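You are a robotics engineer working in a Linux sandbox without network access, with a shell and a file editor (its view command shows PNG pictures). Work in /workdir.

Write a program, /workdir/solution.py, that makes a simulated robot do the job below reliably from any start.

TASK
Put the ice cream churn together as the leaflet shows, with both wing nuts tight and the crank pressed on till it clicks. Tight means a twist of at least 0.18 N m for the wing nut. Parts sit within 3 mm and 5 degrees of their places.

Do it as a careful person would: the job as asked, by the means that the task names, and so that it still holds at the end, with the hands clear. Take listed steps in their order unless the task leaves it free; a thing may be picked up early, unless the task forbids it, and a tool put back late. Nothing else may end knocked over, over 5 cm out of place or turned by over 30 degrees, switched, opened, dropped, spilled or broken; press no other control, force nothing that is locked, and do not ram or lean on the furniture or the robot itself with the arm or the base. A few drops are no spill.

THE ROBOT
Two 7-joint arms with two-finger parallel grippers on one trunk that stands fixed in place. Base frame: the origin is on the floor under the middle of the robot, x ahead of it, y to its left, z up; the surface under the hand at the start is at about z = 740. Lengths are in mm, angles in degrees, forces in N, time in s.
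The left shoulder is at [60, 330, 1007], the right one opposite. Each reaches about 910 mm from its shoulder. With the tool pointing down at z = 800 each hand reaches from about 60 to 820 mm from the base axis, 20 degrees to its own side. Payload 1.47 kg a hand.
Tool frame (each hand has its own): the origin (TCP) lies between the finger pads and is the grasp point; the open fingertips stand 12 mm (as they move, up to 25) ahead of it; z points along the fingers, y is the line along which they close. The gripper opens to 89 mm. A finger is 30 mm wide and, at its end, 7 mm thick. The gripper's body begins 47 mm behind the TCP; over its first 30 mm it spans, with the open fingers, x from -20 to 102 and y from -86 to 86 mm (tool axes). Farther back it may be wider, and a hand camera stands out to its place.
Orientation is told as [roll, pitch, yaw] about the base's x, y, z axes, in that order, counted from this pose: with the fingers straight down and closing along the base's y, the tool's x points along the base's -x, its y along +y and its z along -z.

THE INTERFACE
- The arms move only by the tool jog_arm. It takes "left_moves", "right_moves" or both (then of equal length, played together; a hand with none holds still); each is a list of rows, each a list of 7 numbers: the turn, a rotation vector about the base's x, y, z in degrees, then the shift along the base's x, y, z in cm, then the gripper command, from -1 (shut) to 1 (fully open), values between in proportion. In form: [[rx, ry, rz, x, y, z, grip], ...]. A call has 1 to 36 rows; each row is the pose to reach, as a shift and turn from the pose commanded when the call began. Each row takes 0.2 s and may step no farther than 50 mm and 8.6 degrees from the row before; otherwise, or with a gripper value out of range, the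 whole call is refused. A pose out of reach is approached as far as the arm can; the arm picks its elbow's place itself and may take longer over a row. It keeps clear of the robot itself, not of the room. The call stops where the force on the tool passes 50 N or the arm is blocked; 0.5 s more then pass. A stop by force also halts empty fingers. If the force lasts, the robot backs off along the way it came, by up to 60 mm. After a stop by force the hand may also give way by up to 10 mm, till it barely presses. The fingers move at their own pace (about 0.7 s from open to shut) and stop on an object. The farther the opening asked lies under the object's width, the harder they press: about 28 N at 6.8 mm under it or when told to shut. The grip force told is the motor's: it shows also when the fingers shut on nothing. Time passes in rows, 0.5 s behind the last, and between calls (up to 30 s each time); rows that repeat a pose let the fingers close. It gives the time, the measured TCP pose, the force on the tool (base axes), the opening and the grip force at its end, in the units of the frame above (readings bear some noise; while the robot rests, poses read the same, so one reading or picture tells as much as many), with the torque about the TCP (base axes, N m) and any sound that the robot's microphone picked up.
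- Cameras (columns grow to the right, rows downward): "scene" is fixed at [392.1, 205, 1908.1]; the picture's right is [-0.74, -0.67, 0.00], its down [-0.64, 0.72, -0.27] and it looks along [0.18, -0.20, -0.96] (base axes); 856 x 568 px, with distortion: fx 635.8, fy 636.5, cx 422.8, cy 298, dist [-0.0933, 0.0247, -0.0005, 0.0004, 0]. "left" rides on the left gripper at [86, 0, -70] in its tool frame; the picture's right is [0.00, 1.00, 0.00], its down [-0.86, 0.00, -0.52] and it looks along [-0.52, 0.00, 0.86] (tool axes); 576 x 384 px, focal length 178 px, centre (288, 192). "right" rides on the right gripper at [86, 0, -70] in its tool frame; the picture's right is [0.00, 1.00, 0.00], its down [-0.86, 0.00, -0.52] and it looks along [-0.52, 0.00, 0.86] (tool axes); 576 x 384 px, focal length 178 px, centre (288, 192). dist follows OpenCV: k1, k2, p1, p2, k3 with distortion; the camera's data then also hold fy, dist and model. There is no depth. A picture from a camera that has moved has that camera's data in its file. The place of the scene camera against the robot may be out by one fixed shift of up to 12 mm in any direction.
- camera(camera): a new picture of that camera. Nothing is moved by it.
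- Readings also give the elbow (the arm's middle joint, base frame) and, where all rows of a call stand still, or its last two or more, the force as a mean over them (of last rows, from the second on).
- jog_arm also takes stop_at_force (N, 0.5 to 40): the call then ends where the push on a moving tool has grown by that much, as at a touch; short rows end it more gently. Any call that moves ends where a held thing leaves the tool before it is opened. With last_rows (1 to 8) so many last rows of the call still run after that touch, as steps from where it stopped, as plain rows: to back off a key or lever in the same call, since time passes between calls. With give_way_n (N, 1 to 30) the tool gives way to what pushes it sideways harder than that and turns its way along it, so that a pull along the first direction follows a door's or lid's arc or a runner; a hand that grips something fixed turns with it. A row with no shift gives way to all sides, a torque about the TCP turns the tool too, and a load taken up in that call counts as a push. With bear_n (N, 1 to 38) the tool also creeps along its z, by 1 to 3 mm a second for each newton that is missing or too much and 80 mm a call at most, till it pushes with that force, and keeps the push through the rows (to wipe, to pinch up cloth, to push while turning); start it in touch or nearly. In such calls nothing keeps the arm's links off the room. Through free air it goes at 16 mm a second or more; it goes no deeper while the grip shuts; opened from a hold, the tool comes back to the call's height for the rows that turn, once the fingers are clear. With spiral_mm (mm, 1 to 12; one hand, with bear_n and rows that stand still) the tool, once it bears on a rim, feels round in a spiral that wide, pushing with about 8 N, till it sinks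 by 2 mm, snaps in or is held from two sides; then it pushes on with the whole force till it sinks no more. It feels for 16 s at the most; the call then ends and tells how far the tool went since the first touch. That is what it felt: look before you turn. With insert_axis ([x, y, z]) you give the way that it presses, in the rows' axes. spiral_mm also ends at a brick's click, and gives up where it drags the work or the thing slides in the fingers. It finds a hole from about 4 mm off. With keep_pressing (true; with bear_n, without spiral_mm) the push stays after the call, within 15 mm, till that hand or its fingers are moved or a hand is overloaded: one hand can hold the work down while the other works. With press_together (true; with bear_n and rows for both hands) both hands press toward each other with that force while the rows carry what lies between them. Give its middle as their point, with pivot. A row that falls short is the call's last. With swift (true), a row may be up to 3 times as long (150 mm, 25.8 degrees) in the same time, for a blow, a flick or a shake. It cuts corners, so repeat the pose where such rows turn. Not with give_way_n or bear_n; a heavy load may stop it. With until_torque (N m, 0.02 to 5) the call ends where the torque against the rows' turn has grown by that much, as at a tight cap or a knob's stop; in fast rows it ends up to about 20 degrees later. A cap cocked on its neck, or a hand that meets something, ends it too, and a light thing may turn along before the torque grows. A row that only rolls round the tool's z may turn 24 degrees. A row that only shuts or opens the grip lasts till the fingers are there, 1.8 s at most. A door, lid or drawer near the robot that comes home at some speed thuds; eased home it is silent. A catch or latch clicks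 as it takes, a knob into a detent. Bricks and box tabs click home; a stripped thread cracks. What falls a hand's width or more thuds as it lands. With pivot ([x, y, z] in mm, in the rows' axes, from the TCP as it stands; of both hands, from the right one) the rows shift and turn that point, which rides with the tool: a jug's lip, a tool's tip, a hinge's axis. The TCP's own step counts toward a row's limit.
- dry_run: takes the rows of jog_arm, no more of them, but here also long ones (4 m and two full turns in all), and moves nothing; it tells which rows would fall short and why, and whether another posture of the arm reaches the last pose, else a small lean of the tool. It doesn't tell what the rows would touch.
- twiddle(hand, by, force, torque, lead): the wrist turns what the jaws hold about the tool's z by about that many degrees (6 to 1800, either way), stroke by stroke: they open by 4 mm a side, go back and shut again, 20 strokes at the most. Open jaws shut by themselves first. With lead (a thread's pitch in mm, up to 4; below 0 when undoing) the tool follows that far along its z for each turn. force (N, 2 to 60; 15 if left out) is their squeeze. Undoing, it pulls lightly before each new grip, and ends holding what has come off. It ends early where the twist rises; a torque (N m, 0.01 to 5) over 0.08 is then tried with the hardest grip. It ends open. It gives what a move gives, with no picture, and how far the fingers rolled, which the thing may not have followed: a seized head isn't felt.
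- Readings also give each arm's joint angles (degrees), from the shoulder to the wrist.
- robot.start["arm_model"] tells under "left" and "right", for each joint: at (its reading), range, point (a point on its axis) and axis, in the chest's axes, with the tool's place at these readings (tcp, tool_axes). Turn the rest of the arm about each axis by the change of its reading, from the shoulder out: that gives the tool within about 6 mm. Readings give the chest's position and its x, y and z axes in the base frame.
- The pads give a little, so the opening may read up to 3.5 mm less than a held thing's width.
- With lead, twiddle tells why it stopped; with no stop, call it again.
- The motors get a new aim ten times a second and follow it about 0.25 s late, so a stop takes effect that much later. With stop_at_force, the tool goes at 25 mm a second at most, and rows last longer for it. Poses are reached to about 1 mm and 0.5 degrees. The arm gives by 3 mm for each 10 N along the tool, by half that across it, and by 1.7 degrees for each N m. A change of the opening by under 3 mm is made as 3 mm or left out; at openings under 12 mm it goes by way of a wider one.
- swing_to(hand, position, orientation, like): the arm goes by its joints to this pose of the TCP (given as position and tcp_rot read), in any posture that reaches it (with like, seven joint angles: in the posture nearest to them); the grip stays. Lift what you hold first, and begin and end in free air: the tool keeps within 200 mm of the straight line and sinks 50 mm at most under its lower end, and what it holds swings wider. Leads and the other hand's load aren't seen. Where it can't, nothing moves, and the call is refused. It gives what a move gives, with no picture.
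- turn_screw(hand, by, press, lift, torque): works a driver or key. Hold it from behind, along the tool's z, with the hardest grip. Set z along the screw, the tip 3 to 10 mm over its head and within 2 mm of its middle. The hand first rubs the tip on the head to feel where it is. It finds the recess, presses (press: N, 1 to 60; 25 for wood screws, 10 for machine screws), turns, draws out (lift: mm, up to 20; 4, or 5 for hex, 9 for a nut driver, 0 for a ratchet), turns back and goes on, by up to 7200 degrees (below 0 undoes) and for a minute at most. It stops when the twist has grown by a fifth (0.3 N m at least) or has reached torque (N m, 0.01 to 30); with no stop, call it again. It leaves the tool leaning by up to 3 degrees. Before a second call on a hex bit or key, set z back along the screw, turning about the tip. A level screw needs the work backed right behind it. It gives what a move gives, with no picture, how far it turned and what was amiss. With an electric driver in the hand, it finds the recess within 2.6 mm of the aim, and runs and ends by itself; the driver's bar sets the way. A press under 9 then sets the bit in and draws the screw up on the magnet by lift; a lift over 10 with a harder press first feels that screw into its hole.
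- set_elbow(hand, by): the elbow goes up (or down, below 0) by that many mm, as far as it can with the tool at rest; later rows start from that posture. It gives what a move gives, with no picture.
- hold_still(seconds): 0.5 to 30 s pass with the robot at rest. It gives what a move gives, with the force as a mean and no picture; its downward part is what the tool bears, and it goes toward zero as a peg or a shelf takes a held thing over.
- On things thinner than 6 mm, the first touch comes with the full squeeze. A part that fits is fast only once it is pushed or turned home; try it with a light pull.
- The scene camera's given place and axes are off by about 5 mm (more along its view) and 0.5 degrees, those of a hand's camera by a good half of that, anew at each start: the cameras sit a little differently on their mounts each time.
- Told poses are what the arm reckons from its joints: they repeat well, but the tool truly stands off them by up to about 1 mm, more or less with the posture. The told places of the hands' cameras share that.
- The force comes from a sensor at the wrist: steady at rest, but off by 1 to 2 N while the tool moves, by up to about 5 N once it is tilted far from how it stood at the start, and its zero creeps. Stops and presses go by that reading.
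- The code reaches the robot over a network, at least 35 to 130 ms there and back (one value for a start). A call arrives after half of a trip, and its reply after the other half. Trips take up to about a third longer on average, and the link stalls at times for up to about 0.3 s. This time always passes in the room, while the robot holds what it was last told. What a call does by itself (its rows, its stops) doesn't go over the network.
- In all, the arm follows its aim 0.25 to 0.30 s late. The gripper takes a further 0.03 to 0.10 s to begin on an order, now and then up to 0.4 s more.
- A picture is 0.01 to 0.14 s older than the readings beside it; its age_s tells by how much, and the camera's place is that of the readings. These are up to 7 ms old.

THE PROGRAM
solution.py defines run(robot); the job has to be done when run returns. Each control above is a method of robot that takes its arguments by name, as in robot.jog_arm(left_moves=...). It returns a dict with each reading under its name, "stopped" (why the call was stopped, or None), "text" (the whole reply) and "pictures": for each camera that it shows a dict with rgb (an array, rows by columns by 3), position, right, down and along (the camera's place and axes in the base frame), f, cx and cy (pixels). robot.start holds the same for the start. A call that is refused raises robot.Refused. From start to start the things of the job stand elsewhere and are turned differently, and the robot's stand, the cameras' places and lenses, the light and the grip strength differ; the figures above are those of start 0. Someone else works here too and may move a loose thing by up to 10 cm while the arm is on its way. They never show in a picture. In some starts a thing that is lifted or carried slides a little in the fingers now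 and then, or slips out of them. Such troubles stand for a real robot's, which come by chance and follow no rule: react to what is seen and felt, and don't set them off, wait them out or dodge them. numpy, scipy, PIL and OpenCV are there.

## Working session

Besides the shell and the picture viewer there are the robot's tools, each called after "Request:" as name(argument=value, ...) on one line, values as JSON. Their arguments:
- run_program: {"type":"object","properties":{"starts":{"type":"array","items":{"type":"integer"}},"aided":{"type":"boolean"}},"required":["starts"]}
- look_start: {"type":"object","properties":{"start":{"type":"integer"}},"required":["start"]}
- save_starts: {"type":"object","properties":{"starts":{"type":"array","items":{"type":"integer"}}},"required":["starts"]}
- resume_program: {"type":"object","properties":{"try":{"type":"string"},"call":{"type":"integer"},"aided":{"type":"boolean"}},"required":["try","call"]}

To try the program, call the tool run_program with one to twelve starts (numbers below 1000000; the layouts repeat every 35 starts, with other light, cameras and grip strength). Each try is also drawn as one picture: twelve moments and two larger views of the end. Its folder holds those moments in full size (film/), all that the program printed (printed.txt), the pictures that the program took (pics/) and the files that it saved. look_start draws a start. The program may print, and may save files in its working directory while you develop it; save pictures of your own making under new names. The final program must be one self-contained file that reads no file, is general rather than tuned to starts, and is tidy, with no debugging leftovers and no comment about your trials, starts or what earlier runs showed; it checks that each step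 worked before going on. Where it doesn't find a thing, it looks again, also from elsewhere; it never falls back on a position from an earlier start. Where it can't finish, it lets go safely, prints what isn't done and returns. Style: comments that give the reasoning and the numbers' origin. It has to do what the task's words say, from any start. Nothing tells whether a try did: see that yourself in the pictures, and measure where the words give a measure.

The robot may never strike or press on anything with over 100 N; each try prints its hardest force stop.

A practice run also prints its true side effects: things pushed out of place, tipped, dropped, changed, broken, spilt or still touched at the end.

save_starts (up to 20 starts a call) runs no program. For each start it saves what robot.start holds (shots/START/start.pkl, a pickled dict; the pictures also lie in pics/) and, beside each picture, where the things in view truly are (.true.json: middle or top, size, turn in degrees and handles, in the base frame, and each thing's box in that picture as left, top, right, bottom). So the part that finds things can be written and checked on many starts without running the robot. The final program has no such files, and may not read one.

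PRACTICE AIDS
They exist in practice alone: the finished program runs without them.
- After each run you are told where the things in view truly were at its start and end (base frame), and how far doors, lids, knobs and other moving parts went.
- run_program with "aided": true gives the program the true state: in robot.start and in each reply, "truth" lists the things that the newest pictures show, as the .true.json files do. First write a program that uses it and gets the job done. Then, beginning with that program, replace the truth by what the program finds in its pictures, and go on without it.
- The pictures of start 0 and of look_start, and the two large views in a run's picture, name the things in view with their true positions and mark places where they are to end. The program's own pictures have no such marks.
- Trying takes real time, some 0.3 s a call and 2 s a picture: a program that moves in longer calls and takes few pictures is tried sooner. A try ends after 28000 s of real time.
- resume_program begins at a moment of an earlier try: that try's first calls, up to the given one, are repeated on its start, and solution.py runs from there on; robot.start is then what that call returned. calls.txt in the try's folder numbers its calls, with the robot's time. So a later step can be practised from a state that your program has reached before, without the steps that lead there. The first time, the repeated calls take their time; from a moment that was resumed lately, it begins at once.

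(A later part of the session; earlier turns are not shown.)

```bash
cd /workdir && ls && wc -l src/* && cat build.sh && cat ed.py && cat ev.sh && cat x_job.py && cat devtail.py
```

```text
__pycache__
ba.py
build.sh
dev.py
devtail.py
ed.py
ev.sh
exp_four.py
geo.py
layouts.txt
lib.py
lm.py
mont.py
pails.py
pics
runs
shots
solution.py
src
start0
t1.py
t10.py
t2.py
t3.py
t4.py
t5.py
t6.py
t7.py
t8.py
t9.py
t_over.py
v
x_job.py
x_survey.py
  186 src/10_geometry.py
  145 src/20_models.py
  244 src/30_vision.py
  121 src/40_search.py
  189 src/45_room.py
  160 src/50_arm.py
  151 src/60_plan.py
  422 src/70_job.py
 1618 total
#!/bin/bash
# build.sh [tail files...] : solution.py = src + tails
cd /workdir; cat src/[0-9]*.py "$@" > solution.py; python3 -c "import ast;ast.parse(open('solution.py').read())" && wc -l solution.py
def sub(f,a,b):
    f='/workdir/'+f; s=open(f).read(); assert s.count(a)==1,(f,a,s.count(a)); open(f,'w').write(s.replace(a,b))
def between(f,a,b,new):
    f='/workdir/'+f; s=open(f).read(); i=s.index(a); j=s.index(b,i) if b else len(s); open(f,'w').write(s[:i]+new+s[j:])
M,VI,SE,RO,AR,PL,JO=['src/'+n+'.py' for n in ('20_models','30_vision','40_search','45_room','50_arm','60_plan','70_job')]
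#!/bin/bash
# ev.sh RUN [from-call] [to-call] : events + stops
awk -v a=${2:-0} -v b=${3:-99999} '/^#[0-9]+ /{n=substr($1,2)+0} n>=a&&n<=b' /workdir/runs/$1/dev.txt | grep -E "${4:-^>|blocked|left the}" | grep -vE "confirm.*(True|None)|hands_clear" | sed -E 's/\|M [^|]*//; s/stopped in row//; s/right wing nut/Rnut/; s/left wing nut/Lnut/' | cut -c1-${W:-150}
_NAMES={'can':'cream can','dasher':'dasher','lid':'can lid','bridge':'gear bridge','right wing nut':'wing nut','left wing nut':'wing nut','crank':'crank','pail':'ice cream pail'}
_S=[None]
def _p(T): return '(%s) yaw%.0f lean%.1f'%(_f(T[:3,3]),azimuth(T[:3,0]),lean(T))
def _err(part,T):
    c=apply(T,{'crank':(32,0,22),'pail':(0,0,76)}.get(part.name,part.shape.middle)); ts=[t for t in (_S[0].truth or []) if t['name']==_NAMES[part.name]]
    if not ts: return ''
    t=min(ts,key=lambda t:length(c-t['centre'])); return ' err %s t%s y%.0f'%(_f(c-t['centre']),t['tilt'],t['yaw'])
def _wrap(cls,name,before=None,after=None):
    f=getattr(cls,name)
    def g(s,*a,**k):
        t0=_tm.process_time(); b=before(s,*a,**k) if before else None
        if isinstance(b,str): note('>',name,b)
        r=f(s,*a,**k)
        if after: note('>',name,after(s,r,b,*a,**k),'[%.0fs]'%(_tm.process_time()-t0) if _tm.process_time()-t0>2 else '')
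        return r
    setattr(cls,name,g)
def _desc(m):
    if not m: return 'NONE'
    a,b=angles_of(m.pick),angles_of(m.put); h=apply(inverse(m.put)@m.target,m.pinch.centre)
    return '%s %s c%.1f az%.0f t%.0f>az%.0f t%.0f px%.0f d%.1f w%d'%(m.arm.side[0],'M' if m.mounts else 'lean%.0f@%.0f,%.0f'%(lean(m.target),*m.target[:2,3]),m.cost,a[0],a[1],b[0],b[1],h[0],tip_ahead(m.pinch.width)-h[2],m.pinch.width)
_marks=[]
_sup=support
def support(*a,**k):
    r=_sup(*a,**k); _marks.append(r); return r
def _mk():
    m=[x for x in _marks if x is not None]; last=m[-1] if m else -1; _marks.clear(); return 'max%.2f last%.2f'%(max(m,default=-1),last)
_wrap(Planner,'next_move',None,lambda s,r,b,T:s.part.name+' '+_desc(r))
_wrap(Room,'find',None,lambda s,r,b,t,v,**k:f"{t.name} {r} {_mk()} w{k.get('within')} "+(_p(t.pose)+_err(t,t.pose) if r else ''))
_wrap(Room,'confirm',lambda s,t,*a,**k:t.pose,lambda s,r,b,t,*a,**k:f"{t.name} {r} {_mk()} d {_f((t.pose-b)[:3,3])}"+_err(t,t.pose))
_wrap(Room,'misfit',None,lambda s,r,b,p,T:f"{p.name} {r:.2f} local {_p(inverse(s.pail.pose@p.seat)@T)}"+_err(p,T))
_wrap(Room,'find_on_churn',None,lambda s,r,b,p,*a:f"{p.name} {r} mounted {p.mounted}")
_wrap(Job,'check_hold',lambda s,a:a.hold,lambda s,r,b,a:f"{a.part.name} pinch moved {_f(apply(a.hold@inverse(b),(0,0,12))-(0,0,12))} turn {_f(turn_of((a.hold@inverse(b))[:3,:3]))} agree {agreement(a.part.shape,r.tool@a.hold,r)[0]:.2f}"+_err(a.part,r.tool@a.hold))
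for _n in ('advance','tighten','look_for'): _wrap(Job,_n,lambda s,p:f'===== {p.name} #{_S[0].n}')
_wrap(Job,'hands_clear',lambda s:'')
def print(*a): note('>!!',*a); _bi.print(*a)
_run=run
def run(robot):
    _S[0]=_Spy(robot)
    try: _run(_S[0])
    except Exception:
        import traceback; note('>!!',traceback.format_exc()); raise
    finally: _save()


# ======== DEV ONLY ========
import pickle as _pk, builtins as _bi, warnings as _w, time as _tm
_w.simplefilter('ignore'); np.set_printoptions(precision=1, suppress=True, linewidth=200)
_F = open('dev.txt', 'w'); _LOG = []
def note(*a): _bi.print(*a, file=_F, flush=True)
def _f(v, n=1): return ' '.join(f'{x:.{n}f}' for x in np.ravel(v))
class _Spy:
    def __init__(s, r): s.Refused = r.Refused; s.r = r; s.start = r.start; s.last = r.start; s.n = 0; s.truth = r.start.get('truth')
    def __getattr__(s, name):
        f = getattr(s.r, name)
        def call(**k):
            L = f(**k); s.n += 1
            if name == 'camera':
                P = dict(L['pictures'][k['camera']]); P['cam'] = k['camera']; P['tag'] = ''; P['truth'] = s.truth = L.get('truth'); P['call'] = s.n
                P['read'] = {a: b for a, b in s.last.items() if a not in ('pictures', 'text', 'arm_model', 'truth')}
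                _LOG.append(P); note(f'#{s.n} pic', len(_LOG) - 1, k['camera'], '' if len(_LOG) > 1 else list(L))
            elif name == 'dry_run':
                note(f'#{s.n} dry', {a: str(b)[:200] for a, b in L.items() if a not in ('text', 'pictures', 'truth', 'stopped')})
            else:
                s.last = L; h = k.get('hand') or ('left' if 'left_moves' in k else 'right')
                R = Rotation.from_euler('xyz', L[h + '_tcp_rot'], degrees=True).as_matrix() * (-1, 1, -1)
                ex = {a[:200]: str(b)[:200] for a, b in L.items() if not a.startswith(('stopped', 'left_', 'right_', 'chest', 'left joints', 'right joints')) and a not in ('t', 'text', 'pictures', 'truth', 'arm_model')}
                op = {a: b for a, b in k.items() if not a.endswith('_moves') and a != 'hand'}
                note(f"#{s.n} {L['t']:.0f} {h[0]} {'' if name == 'jog_arm' else name}{len(k.get(h + '_moves', []))} {op or ''}|p {_f(L[h + '_position'])}|a {_f(angles_of(R))}|F {_f(L[h + '_wrist_force'])}|M {_f(L[h + '_moment'], 2)}|o {L[h + '_opening']}|J {_f(L[h + '_joint angles'], 0)}|",
                     (L['stopped'] or '')[:200].replace('the force on the tool changed by as much as was asked', 'FORCE').split('the commanded pose now')[0], ex or '')
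            return L
        return call
def _save():
    for P in _LOG:
        if not isinstance(P['rgb'], bytes): P['rgb'] = cv2.imencode('.png', np.ascontiguousarray(P['rgb']))[1].tobytes()
    _pk.dump(_LOG, open('log.pkl', 'wb'))
```

```bash
cd /workdir && cat src/10_geometry* src/20_models* src/50_arm*
```

```text
import collections
import contextlib
import functools

import cv2
import numpy as np
from scipy import ndimage
from scipy.spatial import ConvexHull
from scipy.spatial.transform import Rotation

TABLE = 740.0                       # height of the work top, from the robot's description
UP = np.array([0.0, 0.0, 1.0])


# ---------------------------------------------------------------- poses (4 x 4, mm and degrees)

def pose(turn=None, place=(0, 0, 0)):
    T = np.eye(4)
    T[:3, :3] = np.eye(3) if turn is None else turn
    T[:3, 3] = place
    return T


def spin(x=0.0, y=0.0, z=0.0):
    """Rotation matrix of a rotation vector."""
    return Rotation.from_rotvec([x, y, z], degrees=True).as_matrix()


def turn_of(R):
    """Rotation vector of a rotation matrix."""
    return Rotation.from_matrix(R).as_rotvec(degrees=True)


def inverse(T):
    return np.linalg.inv(T)


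def apply(T, points):
    return np.asarray(points, float) @ T[:3, :3].T + T[:3, 3]


def shifted(T, by):
    return pose(T[:3, :3], T[:3, 3] + by)


def length(v):
    return np.linalg.norm(v, axis=-1)


def unit(v):
    return v / np.maximum(length(v), 1e-9)[..., None]


def azimuth(v):
    return np.degrees(np.arctan2(v[..., 1], v[..., 0]))


def heading(angle):
    return spin(z=angle)[:, 0]


def wrap(angle, period=360.0):
    return (angle + period / 2) % period - period / 2


def lean(T):
    """Angle between a part's own z and the vertical."""
    return np.degrees(np.arccos(np.clip(T[2, 2], -1, 1)))


# ---------------------------------------------------------------- shapes made of convex solids

def lathe(profile, x=0.0, facets=36):
    """Corners of a solid of revolution about z, from (radius, height) pairs."""
    a = np.arange(facets) * 2 * np.pi / facets
    return np.vstack([np.c_[x + r * np.cos(a), r * np.sin(a), np.full(facets, z)]
                      for r, z in profile])


def slab(outline, thickness):
    """Corners of a plate in the x-z plane, from (x, z) pairs."""
    return np.array([[x, y, z] for x, z in outline for y in (-thickness / 2, thickness / 2)], float)


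def block(xs, ys, zs):
    return np.array([[x, y, z] for x in xs for y in ys for z in zs], float)


def around(corners, count):
    """Copies of a solid, evenly spaced about z."""
    return [corners @ spin(z=360 * k / count).T for k in range(count)]


class Shape:
    """Convex solids, each given as (material, corners), with samples of their edges and faces.

    Holes are (x, z, radius, side) of a rim in a face that looks up (side 1) or down (side -1).
    They show as edges but hide nothing.
    """

    def __init__(self, solids, holes=(), spacing=2.0):
        self.solids = [corners for _, corners in solids]
        self.corners = np.vstack(self.solids)
        self.middle = (self.corners.min(0) + self.corners.max(0)) / 2
        self.radius = length(self.corners - self.middle).max()
        self.planes, edges, faces = [], [], []
        for material, corners in solids:
            hull = ConvexHull(corners)
            self.planes.append(np.unique(hull.equations.round(5), axis=0))
            edges += self._edges(hull, spacing)
            faces += self._faces(hull, material, 2 * spacing)
        for x, z, radius, side in holes:
            for a in np.linspace(0, 360, max(12, int(2 * np.pi * radius / spacing)), False):
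                edges.append(((x, 0, z) + radius * heading(a), heading(a + 90), side * UP, side * UP))
        self.edge, self.tangent, self.normal_a, self.normal_b = map(np.array, zip(*edges))
        self.face, self.face_normal, self.material = map(np.array, zip(*faces))
        # Where facets of a round surface meet there is no edge to be seen, save at the outline.
        bend = (self.normal_a * self.normal_b).sum(1)
        self.sharp = (bend < 0.8) | (bend > 0.99999)
        self.skin = np.vstack([self.face, self.edge[self.sharp][::2]])

    @staticmethod
    def _edges(hull, spacing):
        found = []
        for f, neighbours in enumerate(hull.neighbors):
            for corner, g in enumerate(neighbours):
                a, b = hull.equations[[f, g], :3]
                if g > f and a @ b < 0.9999:
                    p, q = hull.points[np.delete(hull.simplices[f], corner)]
                    n = max(1, round(length(q - p) / spacing))
                    found += [(p + (q - p) * (k + 0.5) / n, unit(q - p), a, b) for k in range(n)]
        return found

    @staticmethod
    def _faces(hull, material, spacing):
        triangles = hull.points[hull.simplices]
        area = length(np.cross(triangles[:, 1] - triangles[:, 0], triangles[:, 2] - triangles[:, 0]))
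        random = np.random.default_rng(0)
        chosen = random.choice(len(area), int(hull.area / spacing ** 2) + 1, p=area / area.sum())
        return [(random.dirichlet((1, 1, 1)) @ triangles[k], hull.equations[k, :3], material)
                for k in chosen]

    def hides(self, points, eye, margin=-0.03):
        """Which points have a solid, grown by margin, between them and the eye."""
        hidden = np.zeros(len(points), bool)
        for planes in self.planes:
            near = points @ planes[:, :3].T + planes[:, 3] - margin
            far = planes[:, :3] @ eye + planes[:, 3] - margin
            crossing = near / np.where(near == far, 1e-9, near - far)
            enters = np.where(near > far, crossing, 0).max(1)
            leaves = np.where(near <= far, crossing, 1).min(1)
            hidden |= np.maximum(enters, 0) < np.minimum(leaves, 1)
        return hidden

    def depth(self, points):
        """How far points lie inside the shape; below 0, about how far outside."""
        return np.max([-(points @ p[:, :3].T + p[:, 3]).max(-1) for p in self.planes], axis=0)

    def visible_edges(self, eye):
        a = ((eye - self.edge) * self.normal_a).sum(1) > 0
        b = ((eye - self.edge) * self.normal_b).sum(1) > 0
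        k = np.nonzero((a != b) | (a & self.sharp))[0]
        return k[~self.hides(self.edge[k], eye)]

    def visible_faces(self, eye):
        # Faces seen at a grazing angle lie so near the outline that their colour is mixed.
        k = np.nonzero((unit(eye - self.face) * self.face_normal).sum(1) > 0.25)[0]
        return k[~self.hides(self.face[k], eye)]

    def aspects(self):
        """Directions all round, and for each a few edge and face samples that show from there."""
        k = np.arange(160) + 0.5
        z, a = 1 - k / 80, k * np.pi * (3 - 5 ** 0.5)                  # a Fibonacci spiral
        ways = np.c_[np.sqrt(1 - z * z) * np.cos(a), np.sqrt(1 - z * z) * np.sin(a), z]
        edges, faces = [], []
        for way in ways:
            eye = self.middle + 300 * way
            k = self.visible_edges(eye)
            run = np.cumsum(length(np.cross(self.tangent[k], way)))
            edges.append(k[np.searchsorted(run, (np.arange(40) + 0.5) / 40 * run[-1])])
            k = self.visible_faces(eye)
            # A small patch of another colour tells as much as a large one.
            share = np.array([(self.material[k] == m).sum() for m in self.material[k]]) ** -0.7
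            faces.append(np.random.default_rng(0).choice(k, 24, p=share / share.sum()))
        return ways, np.array(edges), np.array(faces)


# ---------------------------------------------------------------- the gripper

def tip_ahead(opening):
    """How far the fingertips stand ahead of the TCP: they swing on parallel links of 55 mm."""
    return np.sqrt(55 ** 2 - (opening / 2 - 8.2) ** 2) - 30.7


def finger_solids(opening):
    """Pad, back, and links of each finger in the tool frame, as measured in the pictures."""
    y, z = opening / 2, tip_ahead(opening)

    def across(outline, width):
        return slab(outline, width)[:, [1, 0, 2]]

    finger = [block((-14.8, 14.8), (y, y + 7.5), (z - 33, z)),
              block((-12, 12), (y + 7, y + 11), (z - 40, z - 14)),
              across([(y + 3, z - 33), (y + 11, z - 34), (y + 35, z - 60), (y + 24, z - 69),
                      (y + 3, z - 45)], 24),
              across([(y + 6, z - 40), (y + 16, z - 39), (y + 20, z - 46), (32, -85), (12, -85)], 36),
              across([(y + 35, z - 59), (y + 20, z - 66), (y / 2 + 64, y / 5 - 85), (y / 2 + 45, -92),
                      (35, -92)], 24)]
    return [solid * (1, side, 1) for side in (1, -1) for solid in finger]


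HAND_BODY = [np.vstack([block((-25, 25), (-36, 36), (-47,)), block((-30, 30), (-52, 52), (-75,)),
                        block((-38, 38), (-50, 50), (-150,))]),
             block((-56, -34), (-22, 22), (-115, -68))]                 # the box on its side
HAND_CAMERA = [block((70, 106), (-15, 15), (-92, -54)),
               slab([(30, -128), (30, -112), (80, -78), (88, -90)], 16)]
# The wrist's last bend sits 76 mm beside the tool's axis, on whichever side the arm chooses.
WRIST = lathe([(48, -150), (128, -225), (128, -300)], facets=16)


@functools.lru_cache(None)
def hand_shape(opening):
    """What the hand's own camera sees of it."""
    return Shape([("hand", s) for s in finger_solids(opening) + HAND_BODY[:1]], spacing=30)


@functools.lru_cache(None)
def hand_skin(opening):
    """Points on the fingers, and points on the rest of the hand and wrist, in the tool frame."""
    def skin(solids, spacing):
        shape = Shape([("hand", s) for s in solids], spacing=spacing)
        points = np.vstack([shape.corners, shape.edge[shape.sharp], shape.face])
        return points[shape.depth(points) < 1]
    return (skin(finger_solids(opening), 9),
            np.vstack([skin(HAND_BODY + HAND_CAMERA, 16), skin([WRIST], 32)]))


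# ---------------------------------------------------------------- the parts of the churn
# All sizes were measured in close pictures. A part's origin is the middle of its foot.

STUD_X, STUD_TOP = 97.0, 151.3
PAIL_RIM, PAIL_MOUTH, PAIL_HEIGHT = 81.0, 72.2, 125.5

PAIL_SOLIDS = ([("wood", lathe([(72, 0), (PAIL_RIM, PAIL_HEIGHT)]))]
               + [("blue", s) for s in around(slab([(77, 137), (112, 137), (112, 125), (77, 88)], 30), 2)]
               + [("steel", s) for s in around(lathe([(3, 137), (3, STUD_TOP)], STUD_X, 16), 2)])
BRIDGE_SOLIDS = [("blue", block((-112, 112), (-16, 16), (0, 8))),
                 ("blue", lathe([(27, 0), (27, 26), (24, 30)])),
                 ("steel", lathe([(5, 30), (5, 42)], facets=16))]
MOUTH = (0, PAIL_HEIGHT, PAIL_MOUTH, 1)

PAIL = Shape(PAIL_SOLIDS, [MOUTH], spacing=3)
BRIDGED_PAIL = Shape(PAIL_SOLIDS + [(m, s + 137 * UP) for m, s in BRIDGE_SOLIDS], [MOUTH], spacing=3)
PAIL_DEPTHS = Shape([("wood", lathe([(72, 0), (79, 100)]))], spacing=30)    # hides what lies deep in it
CAN = Shape([("steel", lathe([(36, 0), (36, 105)])), ("hollow", lathe([(33.4, 104), (33.4, 105.1)]))])
BLADE = slab([(22, 0), (27, 0), (31, 4), (31, 88), (22, 88)], 6)
DASHER = Shape([("steel", lathe([(6, 0), (6, 136), (4.5, 138)], facets=16))]
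               + [("wood", s) for s in around(BLADE, 4)]
               + [("steel", block((-22, 22), (-1, 1), (z - 4.7, z + 4.7)) @ spin(z=turn))
                  for z in (11, 45.3, 79.5) for turn in (0, 90)])
LID = Shape([("steel", lathe([(41, 0), (41, 11)])), ("steel", lathe([(14, 11), (14, 25)]))],
            holes=[(0, 25, 6.6, 1)])
BRIDGE = Shape(BRIDGE_SOLIDS,
               holes=[(x, z, 3.8, side) for x in (-STUD_X, STUD_X) for z, side in ((8, 1), (0, -1))])
WING = slab([(6, 0.5), (17, 11), (17, 19.3), (14, 22.3), (8.7, 21.3), (5.5, 10)], 4)
NUT = Shape([("brass", s) for s in [lathe([(7, 0), (7, 8.7), (5.7, 10)], facets=24)] + around(WING, 2)],
            holes=[(0, 10, 2.7, 1), (0, 0, 2.7, -1)], spacing=1)
CRANK = Shape([("steel", lathe([(12, 0), (12, 17.5)], facets=24)),
               ("steel", block((0, 71), (-7.3, 7.3), (0, 4))),
               ("red", lathe([(8.4, 4), (11.3, 12), (12, 36.5), (5.6, 43.3)], 62, 24))],
              holes=[(0, 0, 5.3, -1)], spacing=1.5)


# Where a part can be pinched: the point midway between the pads, the width there, the part's axis
# that the fingers close along (None: any across its z), how much less it is liked, and whether the
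# part can be mounted by it.
Pinch = collections.namedtuple("Pinch", "centre width axis cost mounts", defaults=(None, 0.0, True))


class Part:
    """A part, where it belongs, and where it was last seen.

    period: the turn about its own z after which it looks the same; 0 for a round part.
    rests: the attitudes it can take on the table, the likeliest first, as turns about x, y and z.
    seat: its place in the pail's frame.  entry: how far above that it first meets a close fit.
    """

    def __init__(self, name, shape, period, rests, pinches, seat=(0, 0, 0), entry=0):
        self.name, self.shape, self.period, self.pinches = name, shape, period, pinches
        self.rests = [spin(x=x) @ spin(y=y) @ spin(z=z) for x, y, z in rests]
        self.seat, self.entry = pose(place=seat), entry
        self.pose = None
        self.seen = False               # whether the pose still holds
        self.mounted = False

    def resting(self, turn, place):
        """The pose with that attitude, on the table, with its middle over a place."""
        T = pose(turn, (*(place[:2] - (turn @ self.shape.middle)[:2]), 0))
        T[2, 3] = TABLE - apply(T, self.shape.corners)[:, 2].min()
        return T

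    @property
    def middle(self):
        return apply(self.pose, self.shape.middle)

    @property
    def on_table(self):
        return apply(self.pose, self.shape.corners)[:, 2].min() < TABLE + 4


def make_parts():
    """The pail, then the parts in the leaflet's order. The slanted rests follow from the outlines."""
    upright, on_side, upside_down = (0, 0, 0), (90, 0, 0), (180, 0, 0)
    nuts = [Part(f"{side} wing nut", NUT, 180,
                 [on_side, (90, 0, 17), (90, 0, -17), (113, 0, 0), upright, upside_down],
                 [Pinch((0, 0, 15), 34, 0), Pinch((0, 0, 11), 22, 2, 2, False)], (x, 0, STUD_TOP), 0)
            for side, x in (("right", STUD_X), ("left", -STUD_X))]
    return [Part("pail", PAIL, 180, [upright], []),
            Part("can", CAN, 0, [upright, on_side, upside_down],
                 [Pinch((0, 0, z), 72, None, cost) for z, cost in ((94, 0), (75, 0.2), (52, 0.4), (20, 0.4))],
                 (0, 0, 12), 16),
            Part("dasher", DASHER, 90, [upright, (90, 0, 45)], [Pinch((0, 0, 124), 12)], (0, 0, 15), 102),
            Part("lid", LID, 0, [upright, upside_down, on_side],
                 [Pinch((0, 0, 21), 28), Pinch((0, 0, 5.5), 82, None, 3, False)], (0, 0, 109), 40),
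            Part("bridge", BRIDGE, 180, [upright, (90, 0, 5.6), (90, 0, -5.6), (148, -16, 0), (148, 16, 0)],
                 [Pinch((0, 0, 20), 54, 0), Pinch((0, 0, 20), 54, None, 1.5)], (0, 0, 137), 16),
            *nuts,
            Part("crank", CRANK, 360, [on_side, upright, (-90, 0, 0), (180, 23, 0)],
                 [Pinch((0, 0, 13), 24, 0), Pinch((0, 0, 13), 24, None, 1), Pinch((62, 0, 25), 24, None, 1, False),
                  Pinch((31, 0, 2), 4, 2, 2, False)], (0, 0, 167), 12)]


# ---------------------------------------------------------------- the arms

class Setback(Exception):
    """A step did not go as planned: look again and plan anew."""


def attitude(az, tilt, roll=0.0):
    """The tool's turn: its camera faces az, and tilt swings the fingers from straight down that way."""
    angles = np.stack(np.broadcast_arrays(az, roll, -tilt), -1)
    return Rotation.from_euler("ZXY", angles, degrees=True).as_matrix() * (1, -1, -1)


def angles_of(T):
    az, roll, nod = Rotation.from_matrix(T[:3, :3] * (1, -1, -1)).as_euler("ZXY", degrees=True)
    return np.array([az, -nod, roll])


# The joints at the parking place with the elbow up and the wrist unwound; both arms read alike.
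PARKED_JOINTS = [-32, -39, 0, 137, 0, 82, -32]


class Arm:
    """One arm: its readings, the pose last commanded, what it holds, and moves along straight lines."""

    def __init__(self, robot, side):
        self.robot, self.side = robot, side
        self.sign = 1 if side == "left" else -1
        self.shoulder = np.add(robot.start["chest position"], (60, 330 * self.sign, 0))
        self.home = pose(attitude(0, 0), (300, 480 * self.sign, 1050))      # clear of the other arm
        self.reply = robot.start
        self.aim = self.pose
        self.grip = 1.0
        self.mount, self.table_colour = CAMERA_MOUNT, None
        # The last joint tells which way round the wrist is wound.
        self.wound = self.outward(self.aim[:3, 3]) + self.sign * self.reading("joint angles")[6]
        self.part = self.hold = self.held_width = None      # hold: the part's pose in the tool frame
        self.sounds = ""
        self.failed = []                                    # poses at which something went wrong

    def reading(self, name):
        return np.array(self.reply[f"{self.side}_{name}"])

    @property
    def pose(self):
        turn = Rotation.from_euler("xyz", self.reading("tcp_rot"), degrees=True).as_matrix()
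        return pose(turn * (-1, 1, -1), self.reading("position"))

    @property
    def opening(self):
        return float(self.reading("opening"))

    def skin(self):
        """Points on the hand and on what it holds, in the tool frame."""
        load = [apply(self.hold, self.part.shape.skin[::5])] if self.part else []
        return np.vstack([*hand_skin(10 * round(self.opening / 10)), *load])

    def outward(self, place):
        return azimuth(place - self.shoulder)

    def strain(self, turns, places):
        """How awkward tool poses are: 0 if they are easy, infinite if they are out of reach.

        The arm's model puts the wrist's bend 247 mm behind the TCP and 76 mm beside the tool's
        axis, and at most 648 mm from the shoulder.
        """
        along = turns[..., 2]
        wrist = places - 247 * along
        back = self.shoulder - wrist
        behind = (back * along).sum(-1)
        span = np.hypot(behind, length(back - behind[..., None] * along) - 76)
        wound = np.abs(wrap(azimuth(turns[..., 1]) + 90 - self.outward(places)))
        steep = along[..., 2] < -0.8
        possible = ((span > 190) & (span < 643) & (wound < np.where(steep, 155, 100))
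                    & (wrist[..., 0] > 170))                                    # the trunk is there
        cost = (wound / 100) ** 2 + ramp(span, 600, 643) + ramp(span, 260, 190) + ramp(wrist[..., 0], 260, 170)
        for T in self.failed:
            alike = (turns * T[:3, :3]).sum((-2, -1)) > 2.8                     # within 26 degrees
            cost = cost + 1.5 * (alike & (length(places - T[:3, 3]) < 70))
        return np.where(possible, cost, np.inf)

    def way(self, start, goal, wound=None):
        """Poses from start to goal, a row apart. The wrist never winds past facing its shoulder."""
        def unwound(T, near):
            angles = angles_of(T)
            near = self.outward(T[:3, 3]) if near is None else near
            return angles + (near + wrap(angles[0] - near) - angles[0], 0, 0)

        a, b = unwound(start, wound), unwound(goal, None)
        # A row may step 50 mm and 8.6 degrees.
        count = int(max(length(goal[:3, 3] - start[:3, 3]) / 35, np.abs(b - a).sum() / 8)) + 1
        return [pose(attitude(*(a + (b - a) * k)), start[:3, 3] * (1 - k) + goal[:3, 3] * k)
                for k in np.arange(1, count + 1) / count]

    def jog(self, poses, **options):
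        """Play the poses; True if the call was stopped on the way."""
        rows = [[*turn_of(T[:3, :3] @ self.aim[:3, :3].T).tolist(),
                 *((T[:3, 3] - self.aim[:3, 3]) / 10).tolist(), self.grip] for T in poses]
        self.reply = self.robot.jog_arm(**{f"{self.side}_moves": rows}, **options)
        self.sounds += str(self.reply.get("heard") or "")
        stopped = self.reply["stopped"]
        pushing = length(self.reading("wrist_force")) > 7                # the arm gives by 0.3 mm a newton
        arrived = not stopped and (pushing or length(poses[-1][:3, 3] - self.pose[:3, 3]) < 3)
        for T in poses if arrived else poses[:len(poses) // 2] + [self.pose]:
            self.wound += wrap(angles_of(T)[0] - self.wound)
        # After a stop, the robot takes the pose that it has as the one commanded.
        self.aim = poses[-1] if arrived else self.pose
        if self.part and ("left the tool" in (stopped or "") or self.opening < self.held_width - 5):
            part, self.part = self.part, None
            part.pose, part.seen = self.pose @ self.hold, False
            raise Setback("it slipped out of the fingers")
        return bool(stopped)

    def go(self, goal, via=()):
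        """Move through free air."""
        poses = []
        for start, end in zip([self.aim, *via], [*via, goal]):
            count = int(length(end[:3, 3] - start[:3, 3]) / 40) + 1
            poses += ([shifted(end, (start - end)[:3, 3] * k / count) for k in range(count)][::-1] if len(via)
                      else self.way(start, end, self.wound))
        for _ in range(2):
            poses.append(goal)                            # the arm follows a row late
            for k in range(0, len(poses), 22):            # under half a turn in each call
                if self.jog(poses[k:k + 22]):
                    self.failed.append(goal)
                    raise Setback("the arm met something")
                if self.aim is not poses[k:k + 22][-1]:
                    break
            if length(goal[:3, 3] - self.pose[:3, 3]) < 3:
                return
            poses = self.way(self.aim, goal, self.wound)
        self.failed.append(goal)
        raise Setback("the arm fell short")

    def feel(self, goal, force, step=4.0):
        """Move slowly until the push has grown by force; True if it touched."""
        count = min(36, int(length(goal[:3, 3] - self.aim[:3, 3]) / step) + 1)
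        poses = [shifted(goal, (self.aim - goal)[:3, 3] * k / count) for k in range(count)]
        return self.jog(poses[::-1], stop_at_force=force)

    def open(self, width):
        """Set the fingers' opening; 0 squeezes whatever lies between them."""
        self.grip = float(np.clip(width / 44.45 - 1, -1, 1))
        self.jog([self.aim])

    def unwind(self):
        """At the parking place: go back to the usual posture if the elbow or the wrist has flipped."""
        if np.abs(self.reading("joint angles") - PARKED_JOINTS).max() > 70:
            with contextlib.suppress(self.robot.Refused):
                self.reply = self.robot.swing_to(hand=self.side, position=self.home[:3, 3].tolist(),
                                                 orientation=[0, 0, 180], like=PARKED_JOINTS)
                self.aim, self.wound = self.pose, 0.0

    def picture(self):
        picture = self.robot.camera(camera=self.side)["pictures"][self.side]
        view = View(picture, self.pose[:3, 3], self.opening)
        view.set_mount(self.mount)
        view.table_colour = self.table_colour
        return view
```

```bash
cd /workdir && cat src/60_plan* src/45_room*
```

```text
# ---------------------------------------------------------------- planning a pick and a put

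# The fingers always close along a level line. A part is turned up by tilting the hand about that
# line between pick and put. pick and put are poses of the tool, target is the part's pose after it.
Move = collections.namedtuple("Move", "cost arm pinch pick put target mounts")


def opening_for(pinch):
    return min(pinch.width + 16, 89)


def crowding(heights, opening, turns, places):
    """For tool poses: 0 with the widest margin round the hand, more with less, infinite with none."""
    fingers, rest = (np.einsum("nij,kj->nki", turns, skin) + places[:, None] for skin in hand_skin(opening))
    points = np.concatenate([fingers, rest], axis=1)
    kept = (heights[(slice(None), *cell_of(points))] < points[..., 2]).all(-1).sum(0)
    kept[rest[..., 2].min(1) < TABLE + 5] = 0
    return np.array([np.inf, 2.0, 1.0, 0.3, 0.0])[kept]


def comes_round(part, T, pinch, tool):
    """Whether the open hand can come straight down to the tool pose, and close, without touching the part."""
    fingers, rest = hand_skin(opening_for(pinch))
    closing = fingers + (0, 0, tip_ahead(pinch.width) - tip_ahead(opening_for(pinch)))
    points = apply(tool, np.vstack([fingers, closing, rest]))
    points = apply(inverse(T), np.vstack([points + lift * UP for lift in (0, 15, 40)]))
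    points = points[length(points - part.shape.middle) < part.shape.radius + 2]
    return len(points) == 0 or part.shape.depth(points).max() < -1.2


def picks(part, T, pinch, arm):
    """Ways to take a pinch, as rows of cost, azimuth, tilt and the TCP's place."""
    if pinch.axis is not None:
        across = T[:3, pinch.axis]
    else:
        across = np.cross(UP, T[:3, 2]) if 12 < lean(T) < 168 else None
    if across is None:
        azimuths = arm.outward(T[:3, 3]) + np.arange(-180, 180, 15)
    else:
        azimuths = azimuth(across) + np.array([-90, 90] if abs(across[2]) < 0.45 else [])
    # The pinch lies depth behind the fingertips, and beside the pads' middle.
    az, tilt, beside, depth = (a.ravel() for a in np.meshgrid(
        azimuths, np.arange(-35, 66, 5), (0, 3, -3, 7, -7, 10, -10), (13, 10, 7, 4)))
    centre, lower = apply(T, pinch.centre), np.sin(np.radians(tilt))
    to_table = (centre[2] - TABLE - 0.6 - 14.8 * np.abs(lower) - beside * lower) / np.cos(np.radians(tilt))
    keep = (to_table > 2) & ((depth <= to_table) | (depth == 13)) & (np.abs(beside) <= 3 + np.abs(tilt) / 3)
    az, tilt, beside, depth = az[keep], tilt[keep], beside[keep], np.minimum(depth, to_table)[keep]
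    if not keep.any():
        return np.zeros((0, 6))
    turns = attitude(az, tilt)
    contact = np.c_[beside, np.zeros(len(az)), tip_ahead(pinch.width) - depth]
    places = centre - np.einsum("nij,nj->ni", turns, contact)
    # The camera looks best at a slight tilt; a shallow pinch is a weak one.
    # If the pinch's line slants, its lower end is reached that much less.
    slant = 0 if across is None else abs(across[2]) * pinch.width / 2
    cost = (pinch.cost + np.abs(tilt - 5) / 60 + (beside / 12) ** 2 + 14 / np.maximum(depth - slant + 1.5, 0.5)
            + np.maximum(arm.strain(turns, places), arm.strain(turns, places + 50 * UP)))
    return np.c_[cost, az, tilt, places][np.isfinite(cost)]


class Planner:
    """Finds the next pick and put that brings a part nearer to its seat."""

    def __init__(self, room, arms, part):
        self.part, self.arms = part, arms
        self.seat = room.pail.pose @ part.seat
        self.heights = room.heights(but=part)
        self.spots = room.free_spots(part)
        # Above the seat the part must be able to clear all of the churn.
        self.rise = max(room.churn_top() + 20 - self.seat[2, 3], part.entry + 10)

    def next_move(self, T):
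        """Mount the part; else turn it up; else lay it where one of these can be done."""
        move = self.progress(T)
        if move:
            return move
        for spot in self.spots:
            # It is easiest to take with its top pointing away from the robot.
            for yaw in (0, 45, -45, 90, -90):
                turn = spin(z=yaw - azimuth(T[:3, 2 if 12 < lean(T) < 168 else 0])) @ T[:3, :3]
                target = self.part.resting(turn, spot)
                move = self.progress(target) and self.best(T, None, [target])
                if move:
                    return move
        return None

    def progress(self, T):
        move = self.best(T, 0, None)
        if not move and lean(T) > 20:
            move = self.best(T, 0, self.spots)
        if not move and lean(T) > 100:
            move = self.best(T, 90, self.spots)
        return move

    def best(self, T, slant, places):
        """The cheapest move that leaves the part's axis at that slant (None: as it is).

        places: None for its seat, spots on the table, or with no slant given the very poses.
        """
        options = [(*row, arm, pinch) for arm in self.arms for pinch in self.part.pinches
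                   if slant is None or (pinch.axis != 2 and (places is not None or pinch.mounts))
                   for row in picks(self.part, T, pinch, arm).tolist()]
        best = None
        for cost, az, tilt, x, y, z, arm, pinch in sorted(options, key=lambda option: option[0]):
            if best and cost >= best.cost:
                break
            now = np.degrees(np.arctan2(T[:3, 2] @ heading(az), T[2, 2]))
            new_tilt = tilt if slant is None else tilt + now - np.copysign(slant, now)
            # Only a nut, which sits high and at the churn's side, is put on with the hand near level.
            if not -36 < new_tilt < (72 if places is not None else 91 if self.part.shape is NUT else 36):
                continue
            pick = pose(attitude(az, tilt), (x, y, z))
            cost += crowding(self.heights, opening_for(pinch), pick[None, :3, :3], pick[None, :3, 3])[0]
            if cost < (best.cost if best else np.inf) and comes_round(self.part, T, pinch, pick):
                hold = inverse(pick) @ T
                level = attitude(az, new_tilt) @ hold[:3, :3]
                targets = np.array(places) if slant is None else self.targets(level, places)
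                more, k = self.best_put(arm, pinch, targets, hold, places is None)
                if cost + more < (best.cost if best else np.inf):
                    best = Move(cost + more, arm, pinch, pick, targets[k] @ inverse(hold), targets[k],
                                places is None)
        return best

    def targets(self, turn, spots):
        """Poses of the part in that attitude, at all the headings that will do."""
        if spots is not None:
            here = [self.part.resting(spin(z=yaw) @ turn, np.zeros(2)) for yaw in range(0, 360, 20)]
            return np.array([shifted(T, (*spot, 0)) for spot in spots for T in here])
        period = self.part.period if self.part.period and self.part.shape is not NUT else 15
        first = azimuth(self.seat[:3, 0]) - azimuth(turn[:, 0])
        return np.array([pose(spin(z=first + yaw) @ turn, self.seat[:3, 3]) for yaw in range(0, 360, period)])

    def best_put(self, arm, pinch, targets, hold, mounts):
        tools = targets @ inverse(hold)
        turns, places = tools[:, :3, :3], tools[:, :3, 3]
        cost = np.maximum(arm.strain(turns, places), arm.strain(turns, places + (self.rise if mounts else 50) * UP))
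        if not mounts:
            # Better spots come first. A part left near its final heading needs less winding afterwards.
            cost += np.linspace(0, 0.8, len(cost))
            cost += np.abs(wrap(azimuth(targets[:, :3, 0]) - azimuth(self.seat[:3, 0]), self.part.period or 1)) / 80
        # The fingertips may come as near to the table as the part lets them, but not below it.
        tips = np.einsum("nj,kj->nk", turns[:, 2], hand_skin(pinch.width)[0]) + places[:, 2:]
        cost[tips.min(1) < TABLE + 0.3] = np.inf
        k = np.argsort(cost)[:40]
        k = k[np.isfinite(cost[k])]
        if not len(k):
            return np.inf, 0
        cost = cost[k] + crowding(self.heights, opening_for(pinch), turns[k], places[k])
        return cost.min(), k[cost.argmin()]


# ---------------------------------------------------------------- what stands where

CELL = 3.0
CORNER = np.array([0.0, -810.0])                    # the maps cover all that the arms can reach
CELLS = np.stack(np.mgrid[:400, :540], -1) * CELL + CORNER
MARGINS = (3, 6, 12, 21)                            # clearances that plans are graded by
SURE, FAIR = 0.55, 0.35                             # support that proves a pose, and that keeps one
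TALL = 200                                          # for whatever is no part: more than any tin


def cell_of(points):
    k = np.rint((points[..., :2] - CORNER) / CELL).astype(int)
    return np.clip(k[..., 0], 0, CELLS.shape[0] - 1), np.clip(k[..., 1], 0, CELLS.shape[1] - 1)


def disc(radius):
    return cv2.getStructuringElement(cv2.MORPH_ELLIPSE, (2 * round(radius / CELL) + 1,) * 2)


def distance_to(mask):
    return cv2.distanceTransform((~mask).astype(np.uint8), cv2.DIST_L2, 5) * CELL


class Room:
    """The parts as last seen, and the work top as far as it has been seen bare."""

    def __init__(self):
        self.things = make_parts()
        self.pail, *self.parts = self.things
        self.bare = np.zeros(CELLS.shape[:2], bool)

    def map_table(self, views):
        points = np.dstack([CELLS, np.full(CELLS.shape[:2], TABLE)])
        for view in views:
            self.bare |= sample(bare_table(view).astype(np.float32), view.project(points)) > 0.5

    def known(self, but=None):
        return [(p.shape, p.pose) for p in self.things
                if p.seen and p is not but and not (p.mounted and but is self.pail)]

    def place(self, thing, T):
        """Note a thing's pose. The mounted parts ride with the pail."""
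        if thing is self.pail:
            # The leaflet's view from above has the crank on the right: that end is the pail's +x.
            T = T @ pose(spin(z=180)) if T[1, 0] > 0 else T
            for part in self.parts:
                if part.mounted:
                    part.pose = T @ part.seat
        thing.pose, thing.seen = T, True

    def join(self, part, T):
        """Note that a part sits in its seat, at the heading that T has."""
        part.seat = pose(spin(z=azimuth((inverse(self.pail.pose) @ T)[:3, 0])), part.seat[:3, 3])
        part.mounted = True
        self.place(part, self.pail.pose @ part.seat)
        if part.shape is BRIDGE:
            self.pail.shape = BRIDGED_PAIL

    def tops(self, but=None):
        """Height map of the known things; 0 where there is none."""
        top = np.zeros(CELLS.shape[:2], np.float32)
        for shape, T in self.known(but):
            points = shape.skin
            if shape is self.pail.shape:                                        # it is hollow
                points = points[length(points[:, :2]) > PAIL_MOUTH - 1]
            points = apply(T, points)
            np.maximum.at(top, cell_of(points), points[:, 2])
        return cv2.morphologyEx(top, cv2.MORPH_CLOSE, disc(9))

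    def surroundings(self):
        """Cells of the tins, the leaflet and all that lies past the work top's edges."""
        unseen = ~self.bare & (distance_to(ndimage.binary_fill_holes(self.tops() > 0)) > 6)
        blobs, _ = ndimage.label(cv2.morphologyEx(unseen.astype(np.uint8), cv2.MORPH_OPEN, disc(36)))
        # What is smaller than a tin's foot is a part, or a shadow. The pail is not known at first.
        least = 11000 if self.pail.seen else 60000
        return (blobs > 0) & (np.bincount(blobs.ravel())[blobs] * CELL ** 2 > least)

    def heights(self, but=None):
        """Height map of all that a hand must keep clear of, grown by each of the margins."""
        x = CELLS[..., 0]
        beyond = self.surroundings() & (x > x[self.bare].min() + 60)    # nothing stands on the robot's side
        # The leaflet is the one thing with a long straight foot. It leans back by 30 degrees.
        foot = beyond.argmax(0) * CELL
        straight = (foot > 600) & (ndimage.morphological_gradient(foot, 50) < 14)
        leaflet = ndimage.binary_dilation(straight, iterations=20)
        tall = np.where(leaflet, np.minimum((x - foot + 10) / np.tan(np.radians(30)), 280), TALL)
        top = np.maximum(self.tops(but), beyond * (TABLE + tall))
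        return np.array([cv2.dilate(top.astype(np.float32), disc(m)) + 2 + m / 4 for m in MARGINS])

    def places_for(self, part, views, step, everywhere):
        """Places where the part might be: no view shows only bare table there, and nothing else is."""
        places = np.mgrid[150:1050:step, -750:750:step].reshape(2, -1).T
        half, broad, _ = np.sort(np.ptp(part.shape.corners, axis=0)) / 2
        middles = np.c_[places, np.full(len(places), TABLE + half)]
        possible = distance_to(self.bare) < broad + 40
        if not everywhere:
            taken = self.surroundings() | ndimage.binary_fill_holes(self.tops(part) > 0)
            possible &= distance_to(taken) > 0.7 * half
        possible, seen = possible[cell_of(places)], False
        slack = {CAN: 45, LID: 15, CRANK: 20, DASHER: 15}.get(part.shape, step)     # steel mirrors the table
        for view in views:
            gap = cv2.distanceTransform(bare_table(view).astype(np.uint8), cv2.DIST_L2, 3)
            possible &= sample(gap, view.project(middles)) * view.pixel_size(middles) < slack
            seen |= view.sees(middles)
        return places[possible & seen]

    def overlaps(self, part, T):
        """Whether the part would lie in the same space as a known thing."""
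        skin = apply(T, part.shape.skin[::9])
        return any((shape.depth(apply(inverse(place), skin)) > -1).mean() > 0.15
                   for shape, place in self.known(part))

    def find(self, thing, views, within=None, rests=None, everywhere=False):
        """Search the table for a thing, within that far of its last place if given; True if found."""
        step = 5 if thing.shape is NUT else 7
        places = self.places_for(thing, views, step, everywhere)
        if within:
            places = places[length(places - thing.middle[:2]) < within]
        covers = self.known(thing)
        # A pose that is already known gives way only to a better one.
        least = max(SURE, 0.03 + (thing.seen and support(thing.shape, thing.pose, views, covers) or 0))
        for mark, T in search(thing, views, places, rests or thing.rests, step, covers) if len(places) else []:
            if mark > least and not self.overlaps(thing, T):
                self.place(thing, T)
                return True
        return False

    def confirm(self, thing, views, covers=(), least=FAIR):
        """Refine a thing's pose; False if the views show that it has gone, None if they cannot tell."""
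        covers = [*self.known(thing), *covers]
        if support(thing.shape, thing.pose, views, covers) is None:
            return None
        if thing.on_table:
            T = fit_on_table(thing, thing.pose, views, covers)
        else:
            T = fit(thing.shape, thing.pose, views, [3] * 6)
        if (support(thing.shape, T, views, covers if thing.on_table else ()) or 0) < least:
            return False
        self.place(thing, T)
        return True

    def follow(self, views):
        """Bring the places of the loose things near the camera up to date."""
        self.map_table(views)
        for thing in self.things:
            if thing.seen and not thing.mounted and views[0].pixel_size(thing.middle) < 1.9:
                thing.seen = self.confirm(thing, views) is not False

    def find_on_churn(self, part, views, guesses):
        """Fit a part that may be on the churn, from each guess; True if it is there, seated or not."""
        covers = [(PAIL_DEPTHS, self.pail.pose)] + [(p.shape, p.pose) for p in self.parts
                                                    if p.mounted and p.shape not in (CAN, DASHER)]
        found = []
        for T in guesses:
            T = fit(part.shape, T, views, [3, 3, 3, 2, 2, 10], covers=covers, about=T[:3, 3] + 10 * UP)
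            found.append((max(agreement(part.shape, T, view, covers)[0] for view in views), T))
        mark, T = max(found, key=lambda f: f[0])
        if mark > SURE:
            self.place(part, T)
            if self.misfit(part, T) < 1:
                self.join(part, T)
        return mark > SURE

    def misfit(self, part, T):
        """How far a pose is off the part's seat, as a share of the 3 mm and 5 degrees allowed."""
        local = inverse(self.pail.pose @ part.seat) @ T
        turned = abs(wrap(azimuth(local[:3, 0]), part.period)) if part.shape in (BRIDGE, CRANK) else 0
        # Of a tall part only the top shows, so that is where it is judged.
        top = part.shape.corners[:, 2].max() * UP
        return max(length(apply(local, top) - top) / 3, lean(local) / 5, turned / 5)

    def churn_top(self):
        return max(apply(p.pose, p.shape.corners)[:, 2].max() for p in self.things
                   if p.mounted or p is self.pail)

    def free_spots(self, part):
        """A few places with room round them to set a part down, the best first."""
        taken = self.surroundings() | ndimage.binary_fill_holes(self.tops(part) > 0)
        room = distance_to(taken) - np.ptp(part.shape.corners, axis=0).max() / 2
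        # Near the middle both hands reach it.
        worth = np.minimum(room, 70) - 0.12 * length((CELLS - (540, 0)) * (2, 1))
        worth[(room < 20) | (CELLS[..., 0] < 420) | (CELLS[..., 0] > 760)] = -np.inf
        spots = []
        while len(spots) < 8 and np.isfinite(worth.max()):
            spots.append(CELLS[np.unravel_index(worth.argmax(), worth.shape)])
            worth[length(CELLS - spots[-1]) < 90] = -np.inf
        return spots
```

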